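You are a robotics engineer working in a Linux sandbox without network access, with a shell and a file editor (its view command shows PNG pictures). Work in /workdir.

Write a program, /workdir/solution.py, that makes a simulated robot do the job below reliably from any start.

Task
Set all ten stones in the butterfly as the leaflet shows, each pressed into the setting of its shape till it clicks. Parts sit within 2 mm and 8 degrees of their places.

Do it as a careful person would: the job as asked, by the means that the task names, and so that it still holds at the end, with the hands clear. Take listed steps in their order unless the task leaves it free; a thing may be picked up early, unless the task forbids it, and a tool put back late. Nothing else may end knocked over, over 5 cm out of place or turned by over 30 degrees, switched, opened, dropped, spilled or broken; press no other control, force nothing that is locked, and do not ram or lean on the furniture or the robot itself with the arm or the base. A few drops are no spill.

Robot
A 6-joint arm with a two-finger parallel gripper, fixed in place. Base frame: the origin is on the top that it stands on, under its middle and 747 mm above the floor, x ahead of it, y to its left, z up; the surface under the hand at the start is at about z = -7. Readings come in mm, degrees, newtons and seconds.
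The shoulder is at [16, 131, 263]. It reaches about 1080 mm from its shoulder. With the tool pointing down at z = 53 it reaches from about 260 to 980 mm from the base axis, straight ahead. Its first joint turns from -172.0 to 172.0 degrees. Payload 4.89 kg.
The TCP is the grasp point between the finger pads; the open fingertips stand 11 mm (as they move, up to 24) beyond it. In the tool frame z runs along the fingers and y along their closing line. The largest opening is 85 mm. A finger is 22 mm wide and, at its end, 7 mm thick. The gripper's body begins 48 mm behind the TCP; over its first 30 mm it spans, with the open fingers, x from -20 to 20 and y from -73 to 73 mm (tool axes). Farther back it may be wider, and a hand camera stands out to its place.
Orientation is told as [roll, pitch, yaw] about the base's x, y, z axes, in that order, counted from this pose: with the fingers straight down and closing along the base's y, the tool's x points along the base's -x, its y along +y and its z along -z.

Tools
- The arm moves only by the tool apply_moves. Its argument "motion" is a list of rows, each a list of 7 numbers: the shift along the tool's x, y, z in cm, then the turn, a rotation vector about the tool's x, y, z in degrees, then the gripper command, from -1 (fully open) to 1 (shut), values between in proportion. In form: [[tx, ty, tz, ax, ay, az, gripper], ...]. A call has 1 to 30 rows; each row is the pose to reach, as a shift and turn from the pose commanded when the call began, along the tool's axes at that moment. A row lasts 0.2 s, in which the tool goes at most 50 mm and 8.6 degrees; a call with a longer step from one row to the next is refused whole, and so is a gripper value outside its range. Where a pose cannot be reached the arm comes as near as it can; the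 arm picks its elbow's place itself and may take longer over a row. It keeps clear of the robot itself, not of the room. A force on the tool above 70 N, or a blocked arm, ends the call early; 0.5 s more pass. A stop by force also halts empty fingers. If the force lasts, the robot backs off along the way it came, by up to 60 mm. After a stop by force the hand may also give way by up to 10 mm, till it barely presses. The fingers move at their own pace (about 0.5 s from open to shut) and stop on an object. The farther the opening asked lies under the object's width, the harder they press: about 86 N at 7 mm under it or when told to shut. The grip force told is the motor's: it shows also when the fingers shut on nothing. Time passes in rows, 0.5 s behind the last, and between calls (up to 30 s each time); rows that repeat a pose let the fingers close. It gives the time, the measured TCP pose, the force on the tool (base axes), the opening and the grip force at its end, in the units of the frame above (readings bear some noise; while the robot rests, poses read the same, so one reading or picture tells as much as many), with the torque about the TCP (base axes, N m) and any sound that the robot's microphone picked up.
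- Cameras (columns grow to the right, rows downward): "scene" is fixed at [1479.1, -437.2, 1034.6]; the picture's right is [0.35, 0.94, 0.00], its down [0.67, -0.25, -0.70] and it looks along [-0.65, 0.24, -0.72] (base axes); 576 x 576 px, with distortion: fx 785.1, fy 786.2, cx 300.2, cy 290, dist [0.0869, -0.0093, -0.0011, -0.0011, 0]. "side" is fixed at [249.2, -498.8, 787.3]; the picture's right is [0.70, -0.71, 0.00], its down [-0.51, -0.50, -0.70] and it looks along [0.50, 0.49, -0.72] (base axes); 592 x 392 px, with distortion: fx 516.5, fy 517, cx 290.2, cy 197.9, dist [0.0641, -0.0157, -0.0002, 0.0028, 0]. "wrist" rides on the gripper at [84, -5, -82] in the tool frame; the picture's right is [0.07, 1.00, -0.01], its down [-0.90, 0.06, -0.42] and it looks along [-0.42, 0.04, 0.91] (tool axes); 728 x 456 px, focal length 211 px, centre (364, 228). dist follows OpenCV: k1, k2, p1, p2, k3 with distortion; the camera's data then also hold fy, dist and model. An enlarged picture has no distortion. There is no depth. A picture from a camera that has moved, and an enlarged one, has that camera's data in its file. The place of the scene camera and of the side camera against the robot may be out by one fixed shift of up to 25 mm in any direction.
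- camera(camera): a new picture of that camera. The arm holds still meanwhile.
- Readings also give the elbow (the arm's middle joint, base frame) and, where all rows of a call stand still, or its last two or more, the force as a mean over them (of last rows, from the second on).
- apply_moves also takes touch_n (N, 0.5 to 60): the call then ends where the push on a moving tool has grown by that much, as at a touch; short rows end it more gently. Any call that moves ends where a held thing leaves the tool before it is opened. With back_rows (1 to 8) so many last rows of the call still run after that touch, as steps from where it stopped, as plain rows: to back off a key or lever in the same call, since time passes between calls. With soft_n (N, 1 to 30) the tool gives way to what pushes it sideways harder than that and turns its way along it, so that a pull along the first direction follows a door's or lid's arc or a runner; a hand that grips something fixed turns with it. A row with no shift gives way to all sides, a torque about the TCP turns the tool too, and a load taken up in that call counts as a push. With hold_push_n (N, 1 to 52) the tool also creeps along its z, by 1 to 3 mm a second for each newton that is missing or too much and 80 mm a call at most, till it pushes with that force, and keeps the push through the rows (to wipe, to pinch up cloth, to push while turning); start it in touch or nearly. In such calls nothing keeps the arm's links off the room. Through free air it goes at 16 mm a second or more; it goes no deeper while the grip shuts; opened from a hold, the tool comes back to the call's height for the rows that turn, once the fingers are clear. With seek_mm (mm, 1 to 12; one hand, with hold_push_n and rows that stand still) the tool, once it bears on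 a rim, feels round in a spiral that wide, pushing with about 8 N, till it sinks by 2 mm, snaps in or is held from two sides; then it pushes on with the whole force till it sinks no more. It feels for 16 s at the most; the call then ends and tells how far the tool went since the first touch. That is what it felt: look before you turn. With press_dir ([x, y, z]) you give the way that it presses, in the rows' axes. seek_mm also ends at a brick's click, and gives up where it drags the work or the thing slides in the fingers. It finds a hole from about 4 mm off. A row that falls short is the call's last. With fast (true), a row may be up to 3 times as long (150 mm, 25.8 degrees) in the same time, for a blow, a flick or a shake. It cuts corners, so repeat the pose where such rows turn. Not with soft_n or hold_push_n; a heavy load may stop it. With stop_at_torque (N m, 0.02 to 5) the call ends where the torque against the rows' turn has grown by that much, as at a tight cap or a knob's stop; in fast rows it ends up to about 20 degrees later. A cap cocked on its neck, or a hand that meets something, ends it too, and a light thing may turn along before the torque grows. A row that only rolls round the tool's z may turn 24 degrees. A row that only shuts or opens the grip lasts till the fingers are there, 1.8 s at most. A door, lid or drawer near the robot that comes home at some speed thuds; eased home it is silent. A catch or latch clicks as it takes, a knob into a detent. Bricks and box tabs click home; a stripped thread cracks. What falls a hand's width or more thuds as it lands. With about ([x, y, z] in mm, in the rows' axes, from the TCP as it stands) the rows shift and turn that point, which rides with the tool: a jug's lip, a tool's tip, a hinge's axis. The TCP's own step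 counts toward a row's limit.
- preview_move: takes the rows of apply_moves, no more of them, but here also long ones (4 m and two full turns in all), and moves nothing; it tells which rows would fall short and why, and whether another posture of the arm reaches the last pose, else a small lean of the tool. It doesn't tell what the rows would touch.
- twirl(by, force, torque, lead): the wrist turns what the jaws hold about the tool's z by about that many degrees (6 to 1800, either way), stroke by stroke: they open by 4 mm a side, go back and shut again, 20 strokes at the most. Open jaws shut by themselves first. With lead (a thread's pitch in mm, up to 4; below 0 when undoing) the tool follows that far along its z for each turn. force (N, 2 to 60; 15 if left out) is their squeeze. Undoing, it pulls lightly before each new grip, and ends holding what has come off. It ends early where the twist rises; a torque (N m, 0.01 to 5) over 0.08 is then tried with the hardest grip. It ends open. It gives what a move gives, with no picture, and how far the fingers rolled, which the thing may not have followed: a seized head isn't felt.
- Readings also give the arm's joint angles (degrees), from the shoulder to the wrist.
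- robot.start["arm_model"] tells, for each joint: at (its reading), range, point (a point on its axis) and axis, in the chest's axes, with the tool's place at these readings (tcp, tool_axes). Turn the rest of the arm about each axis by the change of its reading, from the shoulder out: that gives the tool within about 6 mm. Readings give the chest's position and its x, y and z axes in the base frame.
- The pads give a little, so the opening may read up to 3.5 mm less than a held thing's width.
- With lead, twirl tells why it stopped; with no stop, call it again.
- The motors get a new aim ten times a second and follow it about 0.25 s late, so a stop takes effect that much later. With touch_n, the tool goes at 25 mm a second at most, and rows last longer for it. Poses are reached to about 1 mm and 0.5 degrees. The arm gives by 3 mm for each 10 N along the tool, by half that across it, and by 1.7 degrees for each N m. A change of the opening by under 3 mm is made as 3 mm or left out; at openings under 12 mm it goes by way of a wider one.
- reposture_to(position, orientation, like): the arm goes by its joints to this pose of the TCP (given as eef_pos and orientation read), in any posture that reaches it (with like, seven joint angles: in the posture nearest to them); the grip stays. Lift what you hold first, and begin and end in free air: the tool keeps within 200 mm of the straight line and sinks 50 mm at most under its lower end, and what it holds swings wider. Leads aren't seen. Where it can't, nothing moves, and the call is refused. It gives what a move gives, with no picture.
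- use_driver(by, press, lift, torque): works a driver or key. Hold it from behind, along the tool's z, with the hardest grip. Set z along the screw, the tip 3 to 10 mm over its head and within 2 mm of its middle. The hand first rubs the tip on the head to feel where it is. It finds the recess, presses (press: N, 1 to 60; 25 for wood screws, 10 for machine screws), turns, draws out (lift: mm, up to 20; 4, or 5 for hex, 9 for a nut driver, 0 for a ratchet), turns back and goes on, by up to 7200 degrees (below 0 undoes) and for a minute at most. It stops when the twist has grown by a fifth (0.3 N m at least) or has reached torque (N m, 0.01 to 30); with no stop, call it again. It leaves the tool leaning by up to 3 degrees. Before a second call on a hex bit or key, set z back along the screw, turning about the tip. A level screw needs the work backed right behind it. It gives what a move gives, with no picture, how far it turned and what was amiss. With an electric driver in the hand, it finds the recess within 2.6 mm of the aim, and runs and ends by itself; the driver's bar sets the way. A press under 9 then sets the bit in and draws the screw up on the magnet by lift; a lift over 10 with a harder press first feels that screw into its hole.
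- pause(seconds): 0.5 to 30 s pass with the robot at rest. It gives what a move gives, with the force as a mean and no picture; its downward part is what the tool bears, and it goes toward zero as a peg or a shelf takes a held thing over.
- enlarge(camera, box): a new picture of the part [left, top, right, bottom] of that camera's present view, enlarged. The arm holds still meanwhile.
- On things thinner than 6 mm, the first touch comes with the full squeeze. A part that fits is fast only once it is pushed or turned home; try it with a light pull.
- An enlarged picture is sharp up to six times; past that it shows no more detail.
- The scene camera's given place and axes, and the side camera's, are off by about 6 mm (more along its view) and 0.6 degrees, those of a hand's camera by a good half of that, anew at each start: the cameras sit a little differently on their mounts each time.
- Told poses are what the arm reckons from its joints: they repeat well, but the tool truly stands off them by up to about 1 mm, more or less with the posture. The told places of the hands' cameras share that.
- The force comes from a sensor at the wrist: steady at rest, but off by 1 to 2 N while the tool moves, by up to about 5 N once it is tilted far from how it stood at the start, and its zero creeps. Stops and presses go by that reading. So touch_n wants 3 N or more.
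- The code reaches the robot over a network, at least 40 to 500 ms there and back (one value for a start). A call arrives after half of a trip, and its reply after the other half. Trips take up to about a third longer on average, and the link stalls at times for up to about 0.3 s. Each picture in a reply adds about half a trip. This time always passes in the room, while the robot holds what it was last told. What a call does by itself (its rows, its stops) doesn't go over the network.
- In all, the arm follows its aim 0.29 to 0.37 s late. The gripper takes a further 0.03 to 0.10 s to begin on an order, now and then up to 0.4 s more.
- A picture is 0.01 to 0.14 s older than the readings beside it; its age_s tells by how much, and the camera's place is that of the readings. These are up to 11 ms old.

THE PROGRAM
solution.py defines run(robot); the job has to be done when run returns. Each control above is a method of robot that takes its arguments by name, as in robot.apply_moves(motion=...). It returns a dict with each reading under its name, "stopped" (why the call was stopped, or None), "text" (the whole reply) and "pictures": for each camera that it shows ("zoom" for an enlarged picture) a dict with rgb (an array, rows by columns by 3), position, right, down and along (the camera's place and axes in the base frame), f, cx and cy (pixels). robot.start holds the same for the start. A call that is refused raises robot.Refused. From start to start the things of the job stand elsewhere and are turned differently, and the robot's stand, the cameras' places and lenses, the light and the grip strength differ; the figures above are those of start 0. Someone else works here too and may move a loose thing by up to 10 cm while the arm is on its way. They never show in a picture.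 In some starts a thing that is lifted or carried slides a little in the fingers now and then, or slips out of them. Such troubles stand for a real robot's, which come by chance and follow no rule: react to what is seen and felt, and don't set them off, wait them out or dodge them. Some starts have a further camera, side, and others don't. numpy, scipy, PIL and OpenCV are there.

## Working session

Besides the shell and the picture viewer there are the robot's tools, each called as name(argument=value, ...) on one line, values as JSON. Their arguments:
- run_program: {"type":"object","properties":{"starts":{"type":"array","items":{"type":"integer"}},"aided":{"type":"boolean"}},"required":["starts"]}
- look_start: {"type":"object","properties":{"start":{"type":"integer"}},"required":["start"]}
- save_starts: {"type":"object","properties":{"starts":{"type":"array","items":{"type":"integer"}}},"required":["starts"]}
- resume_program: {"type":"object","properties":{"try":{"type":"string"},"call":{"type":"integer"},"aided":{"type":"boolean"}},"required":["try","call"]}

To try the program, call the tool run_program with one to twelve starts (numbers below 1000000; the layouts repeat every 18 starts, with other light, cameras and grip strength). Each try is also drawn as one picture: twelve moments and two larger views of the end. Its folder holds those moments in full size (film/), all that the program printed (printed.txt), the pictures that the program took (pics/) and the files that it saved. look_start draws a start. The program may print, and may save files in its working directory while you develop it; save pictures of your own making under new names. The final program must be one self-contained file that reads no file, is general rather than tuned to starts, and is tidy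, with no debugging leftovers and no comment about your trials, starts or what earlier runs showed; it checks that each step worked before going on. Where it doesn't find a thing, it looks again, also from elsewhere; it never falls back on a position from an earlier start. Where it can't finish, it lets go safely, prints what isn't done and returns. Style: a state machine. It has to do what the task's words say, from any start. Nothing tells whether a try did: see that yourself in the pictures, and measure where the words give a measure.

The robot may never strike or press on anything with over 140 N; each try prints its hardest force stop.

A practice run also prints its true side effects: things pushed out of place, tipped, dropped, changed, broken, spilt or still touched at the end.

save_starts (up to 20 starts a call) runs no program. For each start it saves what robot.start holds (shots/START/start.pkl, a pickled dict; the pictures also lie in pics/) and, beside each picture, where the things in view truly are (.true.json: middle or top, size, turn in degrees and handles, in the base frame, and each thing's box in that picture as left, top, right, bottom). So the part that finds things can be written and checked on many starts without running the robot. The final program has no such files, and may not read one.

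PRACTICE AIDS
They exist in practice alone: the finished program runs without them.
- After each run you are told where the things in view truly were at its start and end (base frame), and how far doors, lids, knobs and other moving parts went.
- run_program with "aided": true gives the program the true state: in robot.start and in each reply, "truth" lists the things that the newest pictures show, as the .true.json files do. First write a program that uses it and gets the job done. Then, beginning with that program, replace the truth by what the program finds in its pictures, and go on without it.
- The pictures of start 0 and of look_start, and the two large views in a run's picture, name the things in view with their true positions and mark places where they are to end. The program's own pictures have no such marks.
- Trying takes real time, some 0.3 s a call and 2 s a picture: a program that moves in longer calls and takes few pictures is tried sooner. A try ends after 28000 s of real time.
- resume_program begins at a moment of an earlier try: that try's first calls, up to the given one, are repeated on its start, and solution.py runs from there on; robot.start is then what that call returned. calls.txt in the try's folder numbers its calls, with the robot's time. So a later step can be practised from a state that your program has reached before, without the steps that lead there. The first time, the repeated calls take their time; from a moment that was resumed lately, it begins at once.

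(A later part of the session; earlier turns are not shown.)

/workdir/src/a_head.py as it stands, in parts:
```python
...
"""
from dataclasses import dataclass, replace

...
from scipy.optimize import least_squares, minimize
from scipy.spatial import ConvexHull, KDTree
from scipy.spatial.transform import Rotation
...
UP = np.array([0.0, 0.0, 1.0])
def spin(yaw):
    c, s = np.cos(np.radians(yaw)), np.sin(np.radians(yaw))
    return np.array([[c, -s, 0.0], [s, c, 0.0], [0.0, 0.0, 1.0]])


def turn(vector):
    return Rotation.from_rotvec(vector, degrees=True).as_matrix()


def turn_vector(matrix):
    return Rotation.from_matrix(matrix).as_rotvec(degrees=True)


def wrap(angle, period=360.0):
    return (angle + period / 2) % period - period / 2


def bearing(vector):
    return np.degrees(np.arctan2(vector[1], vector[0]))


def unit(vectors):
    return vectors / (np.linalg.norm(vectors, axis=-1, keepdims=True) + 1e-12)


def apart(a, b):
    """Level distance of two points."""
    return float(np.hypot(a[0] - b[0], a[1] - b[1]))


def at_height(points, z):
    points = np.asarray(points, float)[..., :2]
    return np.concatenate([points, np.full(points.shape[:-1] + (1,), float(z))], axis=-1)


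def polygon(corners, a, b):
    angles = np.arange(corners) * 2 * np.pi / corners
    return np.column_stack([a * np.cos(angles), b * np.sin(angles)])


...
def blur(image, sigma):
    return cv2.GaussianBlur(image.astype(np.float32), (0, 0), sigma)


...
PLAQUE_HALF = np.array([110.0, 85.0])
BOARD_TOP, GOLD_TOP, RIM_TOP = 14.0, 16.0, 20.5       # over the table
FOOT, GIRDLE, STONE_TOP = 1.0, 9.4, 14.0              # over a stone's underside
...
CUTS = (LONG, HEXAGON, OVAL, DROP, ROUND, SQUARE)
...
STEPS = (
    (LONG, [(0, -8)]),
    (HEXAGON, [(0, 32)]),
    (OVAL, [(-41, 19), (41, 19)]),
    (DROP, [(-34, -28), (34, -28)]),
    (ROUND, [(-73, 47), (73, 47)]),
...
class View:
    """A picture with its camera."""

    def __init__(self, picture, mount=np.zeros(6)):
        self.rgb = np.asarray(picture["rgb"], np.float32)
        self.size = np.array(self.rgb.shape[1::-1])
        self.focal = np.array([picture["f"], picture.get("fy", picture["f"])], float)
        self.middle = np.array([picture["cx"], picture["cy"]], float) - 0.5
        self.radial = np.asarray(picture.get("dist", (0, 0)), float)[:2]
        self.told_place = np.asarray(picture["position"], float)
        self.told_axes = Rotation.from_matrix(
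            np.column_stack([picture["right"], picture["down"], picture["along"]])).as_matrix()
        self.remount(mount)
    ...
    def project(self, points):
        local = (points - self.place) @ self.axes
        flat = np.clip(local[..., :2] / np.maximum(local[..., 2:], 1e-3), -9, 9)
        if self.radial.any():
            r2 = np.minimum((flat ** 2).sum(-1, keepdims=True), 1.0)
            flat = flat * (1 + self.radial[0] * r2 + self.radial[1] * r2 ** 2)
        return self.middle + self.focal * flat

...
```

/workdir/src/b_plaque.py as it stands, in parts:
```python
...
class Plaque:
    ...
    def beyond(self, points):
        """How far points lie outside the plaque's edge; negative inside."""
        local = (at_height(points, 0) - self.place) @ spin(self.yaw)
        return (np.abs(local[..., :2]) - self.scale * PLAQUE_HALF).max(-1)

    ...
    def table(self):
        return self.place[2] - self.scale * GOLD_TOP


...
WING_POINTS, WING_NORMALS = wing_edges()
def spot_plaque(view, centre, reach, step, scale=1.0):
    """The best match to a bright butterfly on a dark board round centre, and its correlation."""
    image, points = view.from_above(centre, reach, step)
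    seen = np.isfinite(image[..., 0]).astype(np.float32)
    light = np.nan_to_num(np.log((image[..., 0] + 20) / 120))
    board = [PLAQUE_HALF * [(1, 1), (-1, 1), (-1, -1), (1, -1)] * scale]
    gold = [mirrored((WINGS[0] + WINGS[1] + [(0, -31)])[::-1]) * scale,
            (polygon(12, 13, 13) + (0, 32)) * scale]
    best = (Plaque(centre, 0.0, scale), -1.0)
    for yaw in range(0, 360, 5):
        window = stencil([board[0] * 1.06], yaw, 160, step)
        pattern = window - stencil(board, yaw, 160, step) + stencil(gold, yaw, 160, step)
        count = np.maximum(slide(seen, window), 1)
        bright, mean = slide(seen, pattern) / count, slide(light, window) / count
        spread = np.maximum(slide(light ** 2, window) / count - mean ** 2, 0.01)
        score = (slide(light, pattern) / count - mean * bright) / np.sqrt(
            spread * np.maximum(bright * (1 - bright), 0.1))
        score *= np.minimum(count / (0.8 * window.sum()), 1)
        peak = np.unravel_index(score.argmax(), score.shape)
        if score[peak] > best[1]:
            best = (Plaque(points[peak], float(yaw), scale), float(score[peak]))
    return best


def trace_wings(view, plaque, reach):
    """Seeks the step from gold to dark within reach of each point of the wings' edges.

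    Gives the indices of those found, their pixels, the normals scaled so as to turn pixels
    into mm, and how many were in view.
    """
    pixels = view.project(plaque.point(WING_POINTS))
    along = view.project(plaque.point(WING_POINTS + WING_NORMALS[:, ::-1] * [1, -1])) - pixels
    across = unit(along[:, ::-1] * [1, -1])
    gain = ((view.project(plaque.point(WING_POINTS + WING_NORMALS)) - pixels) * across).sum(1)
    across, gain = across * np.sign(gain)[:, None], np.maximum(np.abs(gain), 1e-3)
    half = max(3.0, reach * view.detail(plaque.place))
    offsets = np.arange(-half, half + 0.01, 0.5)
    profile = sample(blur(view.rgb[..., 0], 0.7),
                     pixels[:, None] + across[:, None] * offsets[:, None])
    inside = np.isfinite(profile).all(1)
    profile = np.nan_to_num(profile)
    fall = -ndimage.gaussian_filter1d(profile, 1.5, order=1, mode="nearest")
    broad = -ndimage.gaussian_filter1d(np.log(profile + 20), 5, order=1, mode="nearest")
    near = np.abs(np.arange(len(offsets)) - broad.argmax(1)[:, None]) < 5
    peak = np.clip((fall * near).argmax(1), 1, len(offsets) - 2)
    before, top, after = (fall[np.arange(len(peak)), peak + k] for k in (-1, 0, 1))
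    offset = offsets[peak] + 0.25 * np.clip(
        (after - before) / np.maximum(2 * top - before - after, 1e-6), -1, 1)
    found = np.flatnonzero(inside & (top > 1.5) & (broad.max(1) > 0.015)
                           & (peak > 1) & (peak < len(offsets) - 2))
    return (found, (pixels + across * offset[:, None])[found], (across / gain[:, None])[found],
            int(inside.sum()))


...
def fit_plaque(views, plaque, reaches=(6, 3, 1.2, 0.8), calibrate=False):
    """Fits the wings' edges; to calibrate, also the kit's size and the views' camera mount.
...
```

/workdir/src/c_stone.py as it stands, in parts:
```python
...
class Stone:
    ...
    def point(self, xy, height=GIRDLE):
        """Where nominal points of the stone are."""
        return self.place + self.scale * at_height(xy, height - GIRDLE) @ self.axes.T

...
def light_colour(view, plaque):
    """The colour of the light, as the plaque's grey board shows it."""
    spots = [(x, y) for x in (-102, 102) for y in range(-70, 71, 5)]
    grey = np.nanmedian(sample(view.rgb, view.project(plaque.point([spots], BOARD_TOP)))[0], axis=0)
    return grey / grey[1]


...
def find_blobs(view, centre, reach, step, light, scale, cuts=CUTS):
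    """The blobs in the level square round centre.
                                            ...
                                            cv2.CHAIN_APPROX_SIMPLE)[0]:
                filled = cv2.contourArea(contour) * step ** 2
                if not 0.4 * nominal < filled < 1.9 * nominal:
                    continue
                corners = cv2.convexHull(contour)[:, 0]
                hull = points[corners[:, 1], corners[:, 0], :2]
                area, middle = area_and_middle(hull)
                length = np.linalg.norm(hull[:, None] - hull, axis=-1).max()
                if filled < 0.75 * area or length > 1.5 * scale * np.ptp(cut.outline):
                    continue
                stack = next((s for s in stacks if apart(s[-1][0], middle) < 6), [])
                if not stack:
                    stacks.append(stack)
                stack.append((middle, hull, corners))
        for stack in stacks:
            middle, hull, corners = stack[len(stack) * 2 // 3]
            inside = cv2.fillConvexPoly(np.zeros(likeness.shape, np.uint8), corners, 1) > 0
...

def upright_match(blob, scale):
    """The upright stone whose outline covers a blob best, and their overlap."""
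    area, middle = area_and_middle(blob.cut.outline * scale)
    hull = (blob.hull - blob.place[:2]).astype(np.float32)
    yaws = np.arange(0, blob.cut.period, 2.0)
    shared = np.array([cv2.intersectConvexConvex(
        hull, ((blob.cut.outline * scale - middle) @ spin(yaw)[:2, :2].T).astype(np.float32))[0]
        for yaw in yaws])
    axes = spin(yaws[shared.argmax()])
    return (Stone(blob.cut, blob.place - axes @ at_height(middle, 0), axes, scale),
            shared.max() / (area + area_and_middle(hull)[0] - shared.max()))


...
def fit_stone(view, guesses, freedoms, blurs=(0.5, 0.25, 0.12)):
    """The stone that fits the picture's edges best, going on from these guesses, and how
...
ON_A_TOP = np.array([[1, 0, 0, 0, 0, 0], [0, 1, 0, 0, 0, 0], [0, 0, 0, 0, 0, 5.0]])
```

View /workdir/dev/m1.png

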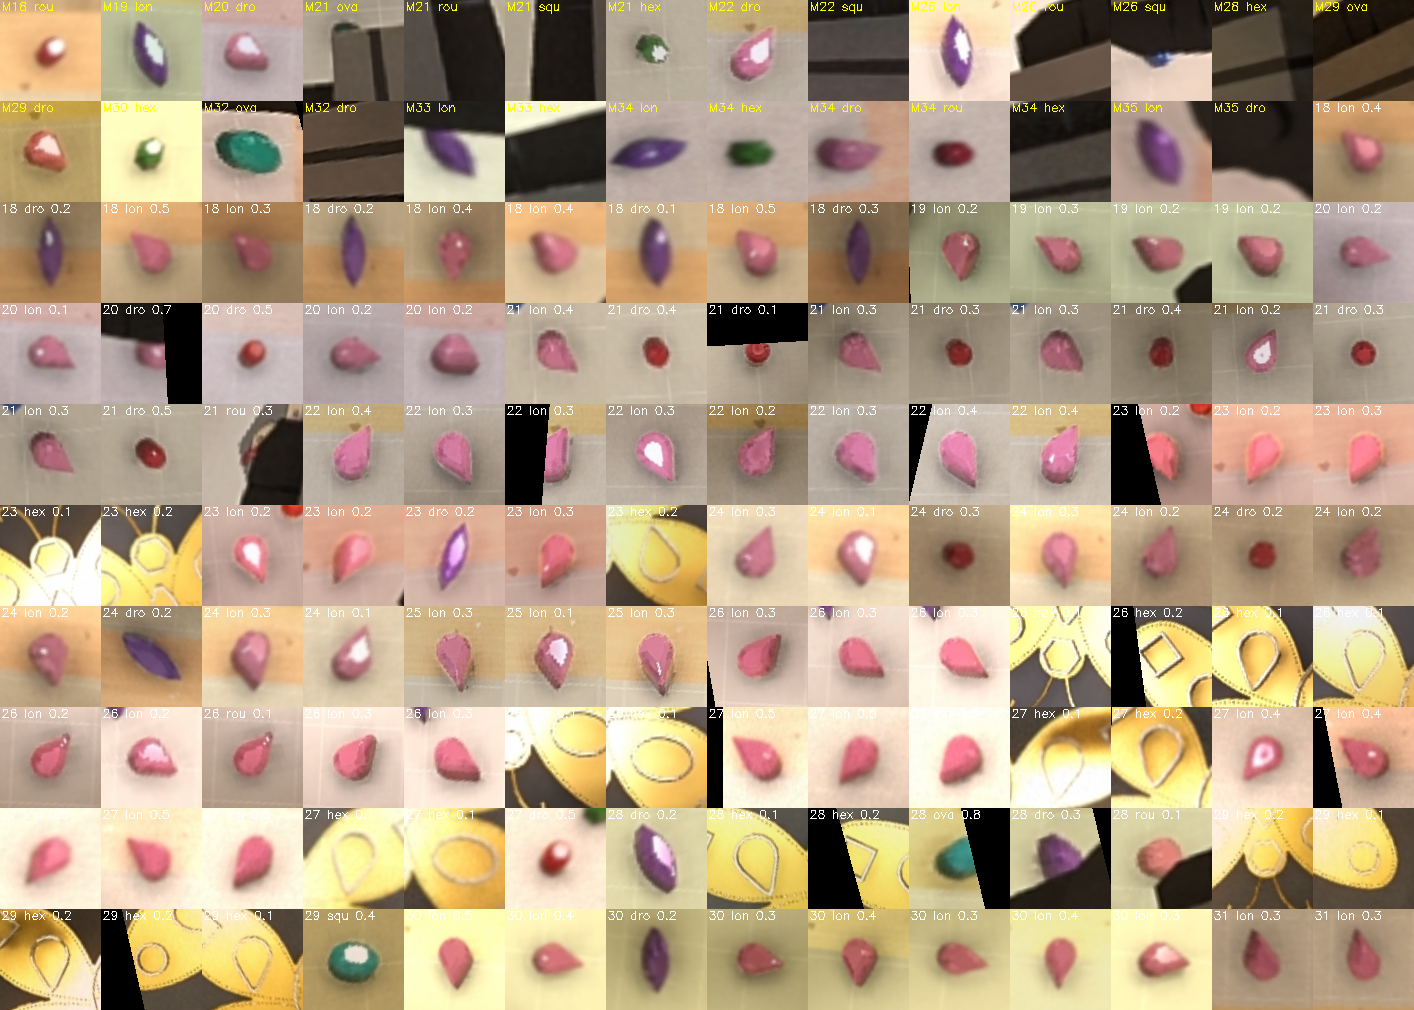

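```bash
cd /workdir && cat > src/d_room.py <<'EOF'
# ---------------------------------------------------------------- seeing what stands in the way

def texture(view):
    """The picture's fine pattern, whatever its exposure."""
    light = np.log(view.rgb + 25)
    return blur(light, 0.9) - blur(light, 3.0)


def level_map(view, z):
    """The homography from a level plane to the picture."""
    lens = np.array([[view.focal[0], 0, view.middle[0]], [0, view.focal[1], view.middle[1]],
                     [0, 0, 1]])
    return lens @ view.axes.T @ np.column_stack([[1, 0, 0], [0, 1, 0], z * UP - view.place])


def raised_points(views, table):
    """Points that stand over the table, by stereo between the first view and the others."""
    first, size = views[0], tuple(views[0].size.tolist())
    patterns = [texture(view) for view in views]
    nearness, drop = np.arange(0.01, 3.2, 0.03), first.place[2] - table
    costs = []
    for z in first.place[2] - drop / nearness:
        to_plane = np.linalg.inv(level_map(first, z))
        misfit = sum(cv2.absdiff(patterns[0], cv2.warpPerspective(
            pattern, level_map(view, z) @ to_plane, size,
            flags=cv2.INTER_LINEAR | cv2.WARP_INVERSE_MAP))
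            for view, pattern in zip(views[1:], patterns[1:]))
        costs.append(cv2.blur(misfit, (9, 9))[1::3, 1::3].sum(-1) / (len(views) - 1))
    costs = np.array(costs)
    best, least = costs[1:-1].argmin(0) + 1, costs[1:-1].min(0)
    rival = np.where(np.abs(np.arange(len(costs))[:, None, None] - best) > 3, costs, np.inf).min(0)
    rows, columns = np.nonzero((least < 0.75 * rival) & (rival - least > 0.015))
    best = best[rows, columns]
    before, at, after = (costs[best + k, rows, columns] for k in (-1, 0, 1))
    between = np.clip((before - after) / (2 * (np.maximum(before, after) - at) + 1e-9), -1, 1)
    rays = np.column_stack([(np.column_stack([columns, rows]) * 3 + 1 - first.middle) / first.focal,
                            np.ones(len(rows))]) @ first.axes.T
    points = first.place - rays * (drop / (nearness[best] + 0.03 * between) / rays[:, 2])[:, None]
    points = points[points[:, 2] > table + 10]
    return points[KDTree(points).query_ball_point(points, 12.0, return_length=True) >= 8]


def thinned(points, cell=5.0):
    """The highest point in each cell of a level grid."""
    points = points[np.argsort(-points[:, 2])]
    return points[np.unique(np.round(points[:, :2] / cell), axis=0, return_index=True)[1]]


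EOF
cat > src/e_hand.py <<'EOF'
# ---------------------------------------------------------------- the hand

FINGERS_DOWN = np.diag([-1.0, 1.0, -1.0])
OPEN, SHUT = 85.0, 0.0
WRIST_SWING = 170.0                 # of the last joint, either way
PIVOT = np.array([60.0, 0.0, 0.0])  # the first joint's axis
WRIST_OFFSET = 133.0                # of the tool from the arm's plane


class Trouble(Exception):
    """A step did not come out as it should."""


def finger_length(opening):
    """How far the fingertips stand beyond the TCP; they swing on parallel links."""
    return np.sqrt(57.5 ** 2 - (opening / 2 - 5.5) ** 2) - 33.2


def hand_axes(yaw):
    return spin(yaw) @ FINGERS_DOWN


def hand_gaps(points, opening):
    """How far points, in the tool's frame, are from the hand and all that is behind it."""
    half = opening / 2
    parts = np.array([                  # x from and to, half the width, height over the tips
        (-11, 11, half + 7, 0), (-11, 11, half + 13.5, 5), (-20, 20, half + 31, 44),
        (-20, 20, half / 2 + 51, 58), (-20, 20, 70, 72), (-40, 40, 40, 80), (-58, 0, 18, 88),
        (0, 108, 25, 95)])
    x, y, z = (points[..., k, None] for k in range(3))
    outside = np.array([np.maximum(parts[:, 0] - x, x - parts[:, 1]), np.abs(y) - parts[:, 2],
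                        parts[:, 3] - finger_length(opening) + z])
    return (np.linalg.norm(np.maximum(outside, 0), axis=0) + np.minimum(outside.max(0), 0)).min(-1)


def clearance(points, place, axes, opening):
    """The least gap between the hand and these points."""
    local = (points - place) @ axes
    local = local[(np.hypot(local[:, 0], local[:, 1]) < 160) & (local[:, 2] < 70)]
    return hand_gaps(local, opening).min(initial=45.0)


def easy_yaw(place):
    """The yaw at which the last joint is in the middle of its range."""
    sideways = np.degrees(np.arcsin(WRIST_OFFSET / max(apart(place, PIVOT), 200.0)))
    return bearing(place - PIVOT) - sideways


def wrist_yaws(place, yaw, period):
    """The yaws, whole periods away from this one, that the wrist can take at a place."""
    easy = easy_yaw(place)
    swings = wrap(yaw - easy + np.arange(0, 360, period))
    return easy + swings[np.abs(swings) < WRIST_SWING]


def within_reach(place, spare):
    """The nearest place that the arm reaches with the fingers down, and length to spare."""
    longest = np.hypot(np.sqrt(817.0 ** 2 - (place[2] - 21.0) ** 2) + 100.0, WRIST_OFFSET)
    radius = apart(place, PIVOT)
    allowed = np.clip(radius, 260.0 + spare, longest - spare)
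    return at_height(PIVOT + (place - PIVOT) * allowed / radius, place[2])


class Hand:
    """Moves the tool in the base frame and takes the wrist camera's pictures."""

    def __init__(self, robot):
        self.robot = robot
        self.reading = robot.start
        self.opening = float(robot.start["gripper_width"])
        self.aim, self.aim_axes = self.place, self.axes
        self.clicks = 0
        self.mount = np.zeros(6)
        self.lens = View(robot.start["pictures"]["wrist"])
        self.eye = (self.lens.place - self.place) @ self.axes
        self.eye_axes = self.axes.T @ self.lens.axes

    @property
    def place(self):
        return np.array(self.reading["eef_pos"], float)

    @property
    def axes(self):
        angles = Rotation.from_euler("xyz", self.reading["orientation"], degrees=True)
        return angles.as_matrix() @ FINGERS_DOWN

    @property
    def yaw(self):
        """Counted on through half turns, as the wrist's joints have it."""
        joints = self.reading["joint angles"]
        rough = joints[0] - joints[-1]
        return rough + wrap(bearing(self.aim_axes[:, 1]) - 90 - rough)

    @property
    def width(self):
        return self.reading["gripper_width"]

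    def note(self, reading):
        self.reading = reading
        heard = [line for line in reading["text"].splitlines() if line.startswith("heard")]
        self.clicks += any("snap" in line or "click" in line for line in heard)

    def send(self, poses, **options):
        """Runs rows through these poses, and keeps track of the pose that is commanded."""
        grip = float(np.clip(1 - 2 * self.opening / OPEN, -1, 1))
        rows = [[*((place - self.aim) @ self.aim_axes / 10).tolist(),
                 *turn_vector(self.aim_axes.T @ axes).tolist(), grip] for place, axes in poses]
        self.note(self.robot.apply_moves(motion=rows, **options))
        place, axes = poses[-1]
        miss, twist = self.place - place, turn_vector(self.axes @ axes.T)
        arrived = (not self.reading["stopped"] and "hold_push_n" not in options
                   and np.linalg.norm(miss) < 4 and np.linalg.norm(twist) < 1.5)
        trust = 0.35 if arrived else 1.0
        self.aim, self.aim_axes = place + trust * miss, turn(trust * twist) @ axes
        return arrived

    def move(self, place, yaw=None, lean=(0, 0, 0), pace=45.0, touch=None):
        """Goes straight to a pose, by pace mm a row; tells whether it got there.

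        The lean is a turn about the tool's own axes, from fingers down.
        """
        start = np.r_[self.aim, self.yaw, turn_vector(hand_axes(self.yaw).T @ self.aim_axes)]
        way = (np.r_[place, start[3:]] if yaw is None else np.r_[place, yaw, lean]) - start
        count = int(max(np.linalg.norm(way[:3]) / pace,
                        (abs(way[3]) + np.linalg.norm(way[4:])) / 7.0)) + 1
        stops = start + way * np.arange(1, count + 1)[:, None] / count
        options = {} if touch is None else {"touch_n": touch}
        return all(self.send([(s[:3], hand_axes(s[3]) @ turn(s[4:])) for s in part], **options)
                   for part in np.array_split(stops, -(-count // 28)))

    def go(self, *pose, **how):
        if not self.move(*pose, **how):
            raise Trouble("the hand was stopped on its way")

    def grip(self, opening):
        self.opening = opening
        self.send([(self.aim, self.aim_axes)] * 2)

    def push(self, force, **options):
        """Creeps along the fingers till the hand pushes with this force."""
        self.send([(self.aim, self.aim_axes)] * 7, hold_push_n=force, **options)

    def settle(self):
        self.note(self.robot.pause(seconds=0.5))

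    def look(self, point, span):
        """An enlarged picture from the wrist, about span mm high, round a point."""
        place, axes, width = self.place, self.axes, self.width
        local = ((point - place) @ axes - self.eye) @ self.eye_axes
        detail = self.lens.focal[0] / max(local[2], 1.0)
        half = self.lens.size / 2 * np.clip(span * detail / self.lens.size[1], 1 / 6, 0.9)
        pixel = np.clip(self.lens.middle + detail * local[:2], half, self.lens.size - half)
        box = np.round(np.r_[pixel - half, pixel + half]).astype(int).tolist()

        def hidden(points):
            rays = (points - place) @ axes - self.eye
            shares = np.clip((self.eye[0] - np.array([[11], [-11]]))
                             / np.maximum(-rays[:, 0], 1), 0, 1)
            return (hand_gaps(self.eye + rays * shares[..., None], width) < 5).any(0)

        picture = self.robot.enlarge(camera="wrist", box=box)["pictures"]["zoom"]
        return View(picture, self.mount, hidden)

    def eye_over(self, point, yaw, z, spare=10.0):
        """The TCP's place, at height z, that puts the camera over a point."""
        return within_reach(at_height(point - hand_axes(yaw) @ self.eye, z), spare)


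EOF
python3 - <<'EOF'
s=open('/workdir/src/a_head.py').read()
s=s.replace('''    """A picture with its camera."""

    def __init__(self, picture, mount=np.zeros(6)):
''','''    """A picture with its camera; hidden tells which points the hand covers in it."""

    def __init__(self, picture, mount=np.zeros(6), hidden=lambda points: np.False_):
        self.hidden = hidden
''')
open('/workdir/src/a_head.py','w').write(s)
s=open('/workdir/src/b_plaque.py').read()
s=s.replace("inside = np.isfinite(profile).all(1)","inside = np.isfinite(profile).all(1) & ~view.hidden(plaque.point(WING_POINTS))")
s=s.replace("range(0, 360, 5)","range(0, 360, 6)")
open('/workdir/src/b_plaque.py','w').write(s)
s=open('/workdir/src/c_stone.py').read()
s=s.replace("filled < 0.75 * area","filled < 0.6 * area")
s=s.replace('''def upright_match''','''def merged(blobs):
    """One blob for each place where there are any, of the cut with the most merit there."""
    totals = [sum(other.merit for other in blobs
                  if other.cut is blob.cut and apart(other.place, blob.place) < 7) for blob in blobs]
    kept = []
    for total, blob in sorted(zip(totals, blobs), key=lambda pair: -pair[0] - pair[1].merit):
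        if all(apart(blob.place, other.place) > 13 for other in kept):
            kept.append(replace(blob, merit=total))
    return kept


def upright_match''')
open('/workdir/src/c_stone.py','w').write(s)
EOF
cat > src/f_job.py <<'EOF'
# ---------------------------------------------------------------- the job

HIGH = 350.0                # the TCP's height for looking round
CRUISE = 64.0               # over the table: a held stone passes over those that are set
GRIP_HEIGHT = 5.2           # of the fingertips on a stone: under its girdle, over a setting's rim
PLAY = 9.0                  # by which the fingers open wider than a stone
BARE_SPOT = (0.0, -63.0)    # on the plaque's board
TRIES = 8                   # for one stone

# Where the camera looks from: ahead of the plaque's middle, to its left, and the wrist's swing.
STATIONS = ((130, -60, 90), (-180, -60, 90), (-180, 20, -90), (130, 20, -90))
MORE_STATIONS = ((0, 0, 0), (250, 60, 0), (0, -200, 0), (-250, -180, 0), (-300, 80, 0))


class Job:
    """The state machine. Each state does one step, checks it, and gives the next state."""

    def __init__(self, robot):
        self.robot, self.hand = robot, Hand(robot)
        self.todo = [(cut, seat) for cut, seats in STEPS for seat in seats]
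        self.done = []
        self.plaque = self.table = self.light = None
        self.room = np.zeros((0, 3))    # points on the things that stand round the work
        self.blobs = []                 # the loose stones
        self.stone = None               # the one to be set, where it lies
        self.held = None                # the one in the fingers, in the tool's frame
        self.setbacks = 0

    def run(self):
        state = self.find_plaque
        while state is not None:
            try:
                state = state()
            except (Trouble, self.robot.Refused) as trouble:
                print(f"{state.__name__}: {trouble}")
                self.setbacks += 1
                state = self.recover if self.setbacks < TRIES else None
        self.withdraw()

    # ------------------------------------------------------------ getting about

    def travel(self, place, yaw, pace=45.0):
        """Goes to a pose by the lowest way that keeps the hand clear of the room."""
        hand = self.hand
        floor = HIGH if self.table is None else self.table + CRUISE
        lowest = min(max(floor, min(hand.aim[2], place[2])), HIGH)
        begin, end = np.r_[hand.aim, hand.yaw], np.r_[place, yaw]

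        def is_clear(a, b):
            count = int(np.linalg.norm(b - a) / 10) + 2
            return all(clearance(self.room, pose[:3], hand_axes(pose[3]), 35) > 14
                       for pose in np.linspace(a, b, count))

        def routes():
            for z in np.r_[np.arange(lowest, HIGH, 20), HIGH]:
                a, b = (np.r_[pose[:2], max(pose[2], z), pose[3]] for pose in (begin, end))
                yield from ([a, b], [a, np.r_[b[:3], a[3]], b], [a, np.r_[a[:3], b[3]], b])

        for route in routes():
            if all(map(is_clear, route, route[1:])):
                break
        for pose in route + [end]:
            if np.abs(pose - np.r_[hand.aim, hand.yaw]).max() > 1:
                hand.go(pose[:3], pose[3], pace=pace)

    def cramping(self, place, yaw, opening):
        """A cost that grows as things stand closer to the hand at this pose."""
        axes, plaque = hand_axes(yaw), self.plaque
        tall = self.room[:, 2] > self.table + 25
        edge = np.linspace(-1, 1, 60)
        edge = np.vstack([np.column_stack(np.broadcast_arrays(*side))
                          for side in ((edge, 1), (edge, -1), (1, edge), (-1, edge))])
        low = [self.room[~tall], plaque.point(edge * PLAQUE_HALF, BOARD_TOP)]
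        low += [at_height(blob.hull, blob.place[2] + 3) for blob in self.blobs
                if apart(blob.place, place) > 10]
        return (np.exp(-clearance(self.room[tall], place, axes, opening) / 8) * 3
                + np.exp(-clearance(np.vstack(low), place, axes, opening) / 4))

    def look_down(self, point, span, height, aside=0.0):
        """A picture of a point from above, with the TCP at least this far over the table."""
        hand = self.hand
        yaws = sorted(wrist_yaws(point, hand.yaw, 30), key=lambda yaw: abs(yaw - hand.yaw))
        poses = [(hand.eye_over(point - spin(yaw) @ [aside, 0, 0], yaw, z), yaw)
                 for z in np.r_[np.arange(self.table + height, HIGH, 60), HIGH] for yaw in yaws]
        for place, yaw in poses:
            if (abs(yaw - easy_yaw(place)) < WRIST_SWING
                    and apart(place + hand_axes(yaw) @ hand.eye, point) < aside + 40
                    and clearance(self.room, place, hand_axes(yaw), 35) > 25):
                break
        else:
            yaw = easy_yaw(point)
            place = hand.eye_over(point, yaw, HIGH)
        self.travel(place, yaw)
        hand.settle()
        return hand.look(point, span)

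    # ------------------------------------------------------------ keeping track

    def follow_plaque(self, view):
        """Updates the plaque's pose from a picture; tells whether it was found there."""
        plaque, share = fit_plaque([view], self.plaque, (3, 1.5, 1.0))
        if share < 0.7:
            plaque, _ = spot_plaque(view, self.plaque.place, 280, 3, self.plaque.scale)
            plaque, share = fit_plaque([view], plaque, (9, 5, 2.5, 1.5, 1.0))
        found = share >= 0.7 and abs(plaque.table - self.table) < 3
        if found:
            self.plaque = plaque
        return found

    def check_plaque(self):
        """Looks at the plaque from where the hand is or, failing that, from above."""
        self.hand.settle()
        below = at_height(self.hand.place + self.hand.axes @ [35, 0, 0], self.plaque.place[2])
        if not (self.follow_plaque(self.hand.look(below, 170))
                or self.follow_plaque(self.look_down(self.plaque.place, 460, 220, 60))):
            raise Trouble("the plaque is out of sight")

    def loose_blobs(self, view, centre, reach, step, cuts=CUTS):
        """The blobs in a picture, but for the stones that are set."""
        plaque, found = self.plaque, []
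        for on_plaque, height in ((False, GIRDLE), (True, GOLD_TOP + GIRDLE)):
            level = at_height(centre, self.table + height * plaque.scale)
            found += [blob for blob in find_blobs(view, level, reach, step, self.light,
                                                  plaque.scale, cuts)
                      if (plaque.beyond(blob.place) < 0) == on_plaque and blob.merit > 0.25
                      and not any(cut is blob.cut and apart(plaque.point(seat), blob.place) < 10
                                  for cut, seat in self.done)]
        return found

    def in_fingers(self):
        """Where the held stone is now."""
        return replace(self.held, place=self.hand.place + self.hand.axes @ self.held.place,
                       axes=self.hand.axes @ self.held.axes)

    def check_held(self):
        """Looks at how the stone sits in the fingers."""
        hand, stone = self.hand, self.in_fingers()
        if hand.width < 8:
            raise Trouble("the stone has left the fingers")
        view = hand.look(stone.place, 58)
        across = hand.axes[:, 1]
        along = unit(np.cross(stone.place - view.place, across))
        freedoms = np.array([[*along, 0, 0, 0], [*across, 0, 0, 0], [0, 0, 0, *5 * UP]])
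        guesses = [stone.moved(freedoms[0] * shift) for shift in (0, -1.5, 1.5, -3, 3)]
        stone, sharpness = fit_stone(view, guesses, freedoms)
        self.held = replace(stone, place=(stone.place - hand.place) @ hand.axes,
                            axes=hand.axes.T @ stone.axes)
        return sharpness

    def seat_poses(self, held):
        """The hand's poses that put a stone, held so, home in its setting."""
        cut, seat = self.todo[0]
        home = self.plaque.point(seat, GOLD_TOP + GIRDLE)
        yaw = self.plaque.yaw - bearing(FINGERS_DOWN @ held.axes[:, 0])
        return [(home - hand_axes(yaw) @ held.place, yaw)
                for yaw in wrist_yaws(home, yaw, cut.period)]

    def seat_cost(self, place, yaw, from_yaw):
        eye = place + hand_axes(yaw) @ self.hand.eye
        return (self.cramping(place, yaw, 30) + abs(yaw - from_yaw) / 3000
                + apart(eye, self.plaque.place) / 1500)

    # ------------------------------------------------------------ states: getting to know the bench

    def find_plaque(self):
        hand = self.hand
        hand.go(within_reach(at_height(hand.aim, HIGH), 10))
        hints = [spot_plaque(View(self.robot.camera(camera=name)["pictures"][name]),
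                             10 * UP, 1050, 6) for name in self.robot.start["pictures"]]
        places = [plaque.place for plaque, _ in sorted(hints, key=lambda hint: -hint[1])]
        places += [PIVOT + spin(easy_yaw(hand.place) + swing) @ [550, 0, 10]
                   for swing in (0, -35, 35, -70)]
        for place in places:
            for _ in range(2):
                yaw = easy_yaw(place)
                self.travel(hand.eye_over(place - spin(yaw) @ [50, 0, 0], yaw, HIGH), yaw)
                hand.settle()
                view = hand.look(place, 460)
                plaque, match = spot_plaque(view, place, 330, 3)
                plaque, share = fit_plaque([view], plaque, (10, 6, 3, 1.5))
                if match > 0.45 and share > 0.8 and apart(plaque.place, place) < 70:
                    self.plaque, self.light = plaque, light_colour(view, plaque)
                    return self.calibrate
                if match < 0.45:
                    break
                place = at_height(plaque.place, place[2])
        raise Trouble("the plaque is not to be seen")

    def calibrate(self):
        """Finds the kit's size and the camera's mount, from views all round the plaque."""
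        hand, plaque, views = self.hand, self.plaque, []
        easy = easy_yaw(plaque.place)
        hand.opening = SHUT
        for ahead, z, swing in ((60, 300, 0), (-100, 260, 0), (0, 220, -110), (0, 120, -110),
                                (0, 120, 0), (0, 120, 110), (0, 220, 110)):
            hand.go(at_height(plaque.place + spin(easy) @ [ahead, 0, 0], z), easy + swing)
            hand.settle()
            views.append(hand.look(plaque.place, 250))
            plaque, share = fit_plaque(views, plaque, (10, 5, 2.5, 1.5), calibrate=True)
            if fit_plaque(views[-1:], plaque, (1.5,))[1] < 0.6:
                raise Trouble("the plaque is not where it was")
        self.plaque, share = fit_plaque(views, plaque, (5, 2.5, 1.2, 1.0), calibrate=True)
        if share < 0.75:
            raise Trouble("the views of the plaque disagree")
        hand.mount = views[0].mount
        return self.feel_height

    def feel_height(self):
        """Touches the plaque, to tie the heights that the camera sees to the fingertips."""
        hand, plaque = self.hand, self.plaque
        yaw = min(wrist_yaws(plaque.place, plaque.yaw - 90, 30),
                  key=lambda yaw: abs(wrap(yaw - plaque.yaw + 90)))
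        spot = plaque.point(BARE_SPOT, BOARD_TOP) + finger_length(SHUT) * UP
        hand.go(hand.aim, yaw)
        hand.go(spot + 55 * UP)
        if hand.move(spot - 30 * UP, pace=2.0, touch=4):
            raise Trouble("the fingers met nothing")
        hand.go(hand.aim + 3 * UP)
        hand.move(hand.aim - 6 * UP, pace=0.4, touch=4)
        hand.settle()
        board = hand.place[2] - finger_length(SHUT)
        hand.go(hand.aim + 40 * UP)
        hand.settle()
        seen, share = fit_plaque([hand.look(plaque.place, 200)], plaque, (3, 1.5, 1.0))
        if share < 0.7 or apart(seen.place, plaque.place) > 4:
            raise Trouble("the plaque is not where it was")
        rise = board - seen.point(BARE_SPOT, BOARD_TOP)[2]
        hand.mount = hand.mount + np.r_[rise * (hand.axes @ hand.eye_axes)[2], 0, 0, 0]
        self.plaque = replace(seen, place=seen.place + rise * UP)
        self.table = self.plaque.table
        return self.survey

    def survey(self):
        """Maps the loose stones and the things that stand round them."""
        hand, middle = self.hand, self.plaque.place
        frame = spin(bearing(middle - PIVOT))
        sightings, room = [], []
        for number, (ahead, left, swing) in enumerate(STATIONS + MORE_STATIONS, 1):
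            spot = middle + frame @ [ahead, left, 0]
            yaw = easy_yaw(spot) + swing
            centre, views = hand.eye_over(spot, yaw, HIGH, spare=50), []
            for offset in [(0, 0), *polygon(4, 40, 40)]:
                self.travel(centre + frame @ at_height(offset, 0), yaw)
                hand.settle()
                views.append(hand.look(at_height(hand.place + hand.axes @ hand.eye, 0), 560))
            room.append(raised_points(views, self.table))
            tall = room[-1][room[-1][:, 2] > self.table + 25]
            tall = tall[self.plaque.beyond(tall) > 10]
            for view in views:
                covered = KDTree(view.project(tall))
                sightings += [blob for blob in self.loose_blobs(view, view.place, 400, 1.0)
                              if len(covered.query_ball_point(view.project(blob.place), 6)) < 3]
            self.blobs = [blob for blob in merged(sightings) if blob.merit > 1]
            wanted = Counter(cut for cut, _ in self.todo)
            if number >= len(STATIONS) and not wanted - Counter(b.cut for b in self.blobs):
                break
        points = np.vstack(room)
        other = self.plaque.beyond(points) > 12
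        for blob in self.blobs:
            other &= ((KDTree(blob.hull).query(points[:, :2])[0] > 14)
                      | (points[:, 2] > self.table + 25))
        self.room = thinned(points[other])
        return self.locate

    # ------------------------------------------------------------ states: setting one stone

    def locate(self):
        """Looks closely at a stone of the cut that comes next."""
        cut, scale = self.todo[0][0], self.plaque.scale
        blob = next((blob for blob in self.blobs if blob.cut is cut), None)
        if blob is None:
            raise Trouble(f"no {cut.name} stone is to be seen")
        self.blobs.remove(blob)
        self.hand.opening = cut.width * scale + PLAY
        view = self.look_down(blob.place, 75, 110, aside=35)
        near = merged(self.loose_blobs(view, blob.place, 36, 0.25, [cut]))
        if not near:
            raise Trouble(f"the {cut.name} stone is not where it was")
        blob = min(near, key=lambda other: apart(other.place, blob.place))
        self.blobs.insert(0, blob)
        guess, overlap = upright_match(blob, scale)
        guesses = [guess.moved(np.r_[0, 0, 0, 0, 0, twist]) for twist in (0, -7.5, 7.5)]
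        self.stone, sharpness = fit_stone(view, guesses, ON_A_TOP)
        self.debug = overlap, sharpness
        return self.grasp

    def grasp(self):
        hand, stone, cut = self.hand, self.stone, self.stone.cut
        width = cut.width * stone.scale
        place = stone.point(cut.waist, GRIP_HEIGHT) + finger_length(width) * UP

        def held_at(place, axes):
            return replace(stone, place=(stone.place - place) @ axes, axes=axes.T @ stone.axes)

        def cost(yaw):
            seats = self.seat_poses(held_at(place, hand_axes(yaw)))
            return (self.cramping(place, yaw, hand.opening) + abs(yaw - hand.yaw) / 5000
                    + min([self.seat_cost(*pose, yaw) for pose in seats] + [1.5]))

        yaw = min(wrist_yaws(place, stone.yaw + cut.closing - 90, min(cut.period, 180)), key=cost)
        self.travel(place + 35 * UP, yaw)
        for height in (18, 0):
            hand.go(place + height * UP, yaw, pace=4, touch=5)
            hand.settle()
            seen, sharpness = fit_stone(hand.look(stone.place, 58), [stone], ON_A_TOP)
            if sharpness < 1.3 or apart(seen.place, stone.place) > 2:
                raise Trouble(f"the {cut.name} stone is not where it was")
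        if abs(hand.place[2] - place[2]) > 0.5:
            hand.go(place + UP)
            hand.go(place)
        hand.grip(SHUT)
        if abs(hand.width - width) > 1.5:
            hand.grip(width + PLAY)
            raise Trouble("the fingers missed the stone")
        self.held = held_at(hand.place, hand.axes)
        self.check_held()
        return self.carry

    def carry(self):
        hand = self.hand
        poses = self.seat_poses(self.held)
        if not poses:
            return self.put_down
        place, yaw = min(poses, key=lambda pose: self.seat_cost(*pose, hand.yaw))
        before = self.plaque
        self.travel(at_height(place, self.table + CRUISE), yaw, pace=20)
        self.check_plaque()
        moved = apart(before.place, self.plaque.place) + abs(wrap(before.yaw - self.plaque.yaw))
        return self.carry if moved > 4 or apart(hand.place, place) > 4 else self.align

    def align(self):
        """Brings the stone just over the rim of its setting."""
        hand = self.hand
        hover = (RIM_TOP - GOLD_TOP + 2.5) * UP
        for _ in range(5):
            self.check_held()
            place, yaw = min(self.seat_poses(self.held), key=lambda pose: abs(pose[1] - hand.yaw),
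                             default=(hand.place, np.inf))
            if apart(place, hand.place) > 10 or abs(yaw - hand.yaw) > 15:
                return self.carry
            if (apart(place, hand.place) < 0.45 and abs(yaw - hand.yaw) < 1.5
                    and hand.place[2] < place[2] + 10):
                break
            hand.go(place + hover + UP * (hand.aim[2] < place[2] + hover[2] + 0.5), yaw,
                    pace=4, touch=5)
            self.check_plaque()
        return self.press

    def press(self):
        """Lowers the stone into its setting and presses till it clicks."""
        hand, clicks = self.hand, self.hand.clicks
        home = self.plaque.point(self.todo[0][1], GOLD_TOP + GIRDLE)

        def short_by():
            return self.in_fingers().place[2] - home[2]

        hand.push(5)
        if short_by() > 2.3 and hand.clicks == clicks:
            hand.push(20, seek_mm=3)
        for force in (15, 25, 38, 50):
            if short_by() < 2.3 and hand.clicks == clicks:
                hand.push(force)
        hand.push(1)
        if hand.clicks > clicks and short_by() < 2.3:
            return self.release
        raise Trouble("the stone did not click home")

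    def release(self):
        hand = self.hand
        self.let_go()
        self.done.append(self.todo.pop(0))
        self.blobs = [blob for blob in self.blobs if apart(blob.place, self.stone.place) > 10]
        self.setbacks = 0
        hand.go(at_height(hand.aim, self.table + CRUISE), pace=15)
        return self.locate if self.todo else None

    # ------------------------------------------------------------ states: when things go wrong

    def let_go(self):
        self.hand.grip(self.hand.width + 7)
        self.held = None

    def put_down(self):
        raise Trouble("not yet")

    def recover(self):
        hand = self.hand
        if self.table is None:
            return self.find_plaque
        hand.go(at_height(hand.aim, max(hand.aim[2], self.table + CRUISE)), pace=10)
        if self.held is not None and hand.width > 8:
            return self.carry
        self.held = None
        self.check_plaque()
        return self.survey

    def withdraw(self):
        self.hand.move(at_height(self.hand.aim, max(self.hand.aim[2], 200)))
        for cut, seat in self.todo:
            print(f"Not done: the {cut.name} stone at {seat}.")


def run(robot):
    Job(robot).run()
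EOF
sed -i 's/^from dataclasses/from collections import Counter\nfrom dataclasses/; s/import ConvexHull, KDTree/import KDTree/' src/a_head.py
cat > dev/hook.py <<'EOF'


# ---- dev hooks
import pickle as _pk, time as _tm
_LOG = open('dev.txt', 'w'); _PICS = []; _NOW = ['']
def _p(*a): print(*a, file=_LOG, flush=True)
def _r(x, n=1): return np.round(np.asarray(x, float), n).tolist()
class _Rec:
    def __init__(s, robot): s._r = robot; s.start = robot.start; s.Refused = robot.Refused; s.truth = robot.start.get('truth'); s.n = 0
    def __getattr__(s, name):
        f = getattr(s._r, name)
        def call(**kw):
            s.n += 1; r = f(**kw)
            if r.get('truth'): s.truth = r['truth']
            if name == 'apply_moves':
                extra = [l for l in r['text'].split('\n') if not l.startswith(('elbow', 'chest', 'joint', 'clock', 'eef', 'orient', 'wrist_f', 'mean f', 'ft_t', 'gripper_'))]
                if extra or 'hold_push_n' in kw: _p('    #%d' % s.n, {k: v for k, v in kw.items() if k != 'motion'}, r['eef_pos'], r['wrist_force'], r['gripper_width'], ' | '.join(extra)[:200])
            return r
        return call
def _wrap(cls, name, after):
    f = getattr(cls, name) if cls else globals()[name]
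    def g(*a, **k):
        r = f(*a, **k); after(r, *a, **k); return r
    g.__name__ = name
    if cls: setattr(cls, name, g)
    else: globals()[name] = g
def _true(name, place):
    T = [t for t in _J.robot.truth or [] if name in t['name']]
    if not T: return ''
    t = min(T, key=lambda t: apart(t['centre'], place)); return 'TRUE %s %s tilt %s' % (t['centre'], t['yaw'], t['tilt'])
def _state(name):
    f = getattr(Job, name)
    def g(self):
        _NOW[0] = name
        _p('%s #%d t=%.0f real=%.0f' % (name.upper(), self.robot.n, self.hand.reading['clock'], _tm.time() - _T0), self.todo[0][0].name if self.todo else '', _r(self.hand.place), _r(self.hand.yaw), self.hand.width)
        try: return f(self)
        except Exception as e: _p('  !!', name, repr(e)); raise
    g.__name__ = name; setattr(Job, name, g)
for _n in 'find_plaque calibrate feel_height survey locate grasp carry align press release put_down recover press_top search right_stone inspect'.split():
    if hasattr(Job, _n): _state(_n)
_wrap(None, 'fit_stone', lambda r, v, g, *a, **k: (_p('  fit #%d' % _J.robot.n, _r(r[0].place), 'yaw %.1f tilt %.1f sharp %.2f' % (r[0].yaw, r[0].tilt, r[1]), 'd', _r((r[0].place - g[0].place) @ _J.hand.axes), _r(wrap(r[0].yaw - g[0].yaw)), _true(r[0].cut.name, r[0].place)), _PICS.append(('fit', _J.robot.n, _NOW[0], r[0].cut.name, r[0].place, r[0].axes, r[0].scale, g[0].place, g[0].axes))))
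_wrap(None, 'fit_plaque', lambda r, v, p, *a, **k: _NOW[0] == 'calibrate' and len(v) < 7 and r[1] > .8 or _p('  plaque #%d' % _J.robot.n, _r(r[0].place), 'yaw %.1f S %.3f share %.2f' % (r[0].yaw, r[0].scale, r[1]), _true('plaque', p.place)))
_wrap(None, 'upright_match', lambda r, b, *a: _p('  overlap %.2f merit %.2f' % (r[1], b.merit)))
_wrap(Job, 'survey', lambda r, j: _p('  blobs', [(b.cut.name, _r(b.place[:2], 0), _r(b.merit)) for b in j.blobs], len(j.room)))
_wrap(Job, 'feel_height', lambda r, j: _p('  table %.2f' % j.table, 'mount', _r(j.hand.mount, 2)))
_wrap(Hand, 'look', lambda r, h, *a: _PICS.append(('look', _J.robot.n, _NOW[0], h.place, h.axes, h.width, h.mount, _J.robot.truth)))
_wrap(Hand, 'grip', lambda r, h, o: _J.table is None or _p('  grip', _r(o), h.width, 'clear %.0f' % clearance(_J.room, h.place, h.axes, 30), 'swing %.0f' % h.reading['joint angles'][-1]))
def run(robot):
    global _J, _T0
    _T0 = _tm.time(); _J = Job(_Rec(robot))
    try: _J.run()
    finally:
        _p('END real=%.0f' % (_tm.time() - _T0)); pl = _J.plaque
        _pk.dump(dict(pics=_PICS, room=_J.room, table=_J.table, light=_J.light, plaque=pl and (pl.place, pl.yaw, pl.scale)), open('dev.pkl', 'wb'))
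EOF
cat > dev/build.sh <<'EOF'
#!/bin/bash
cd /workdir; cat src/*.py > solution.py; [ "$1" = final ] || cat dev/hook.py $1 >> solution.py; python3 -m py_compile solution.py
EOF
chmod +x dev/build.sh; dev/build.sh
```

```text
(no output)
```

run_program(starts=[1], aided=true)

```text
start 1: the program ran to its end; ended at 776 s after 616 calls; force stops 0; side effects: none; picture: runs/018_start1/film.png
truly, at the start (base frame, mm): butterfly plaque middle [642.0, 63.0, 6.0], turned 10.0 degrees; long stone middle [766.0, -107.0, 3.0], turned -24.0 degrees; hexagon stone middle [542.0, -135.0, 3.0], turned -12.0 degrees; oval stone middle [817.0, 20.0, 3.0], turned -65.0 degrees; oval stone middle [498.0, -101.0, 3.0], turned -71.0 degrees; drop stone middle [716.0, -61.0, 3.0], turned 121.0 degrees; drop stone middle [460.0, 97.0, 3.0], turned -5.0 degrees; round stone middle [388.0, -25.0, 3.0], turned 83.0 degrees; round stone middle [508.0, -187.0, 3.0], turned -91.0 degrees; square stone middle [693.0, -120.0, 3.0], turned -117.0 degrees; square stone middle [798.0, 253.0, 3.0], turned 140.0 degrees; candle cup middle [351.0, 34.0, 17.0], turned 45.0 degrees; lab beaker middle [377.0, -139.0, 43.0], turned -97.0 degrees; toadstool figure middle [349.0, 120.0, 28.0], turned 45.0 degrees; leaflet middle [549.0, 321.0, 124.0], turned -4.0 degrees; clover figure middle [307.0, 79.0, 29.0], turned 45.0 degrees
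truly, at the end (base frame, mm): butterfly plaque middle [641.0, 64.0, 6.0], turned 10.0 degrees; long stone middle [643.0, 56.0, 19.0], turned 10.0 degrees; hexagon stone middle [636.0, 95.0, 19.0], turned 9.0 degrees; oval stone middle [817.0, 20.0, 3.0], turned -65.0 degrees; oval stone middle [498.0, -101.0, 3.0], turned -71.0 degrees; drop stone middle [716.0, -61.0, 3.0], turned 121.0 degrees; drop stone middle [460.0, 97.0, 3.0], turned -5.0 degrees; round stone middle [388.0, -25.0, 3.0], turned 83.0 degrees; round stone middle [508.0, -187.0, 3.0], turned -91.0 degrees; square stone middle [693.0, -120.0, 3.0], turned -117.0 degrees; square stone middle [798.0, 253.0, 3.0], turned 140.0 degrees; leaflet middle [549.0, 321.0, 124.0], turned -4.0 degrees
locate: the oval stone is not where it was
locate: the oval stone is not where it was
locate: the oval stone is not where it was
locate: the oval stone is not where it was
locate: the oval stone is not where it was
locate: the oval stone is not where it was
locate: the oval stone is not where it was
locate: the oval stone is not where it was
Not done: the oval stone at (-41, 19).
Not done: the oval stone at (41, 19).
Not done: the drop stone at (-34, -28).
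Not done: the drop stone at (34, -28).
Not done: the round stone at (-73, 47).
Not done: the round stone at (73, 47).
Not done: the square stone at (-65, -52).
Not done: the square stone at (65, -52).
```

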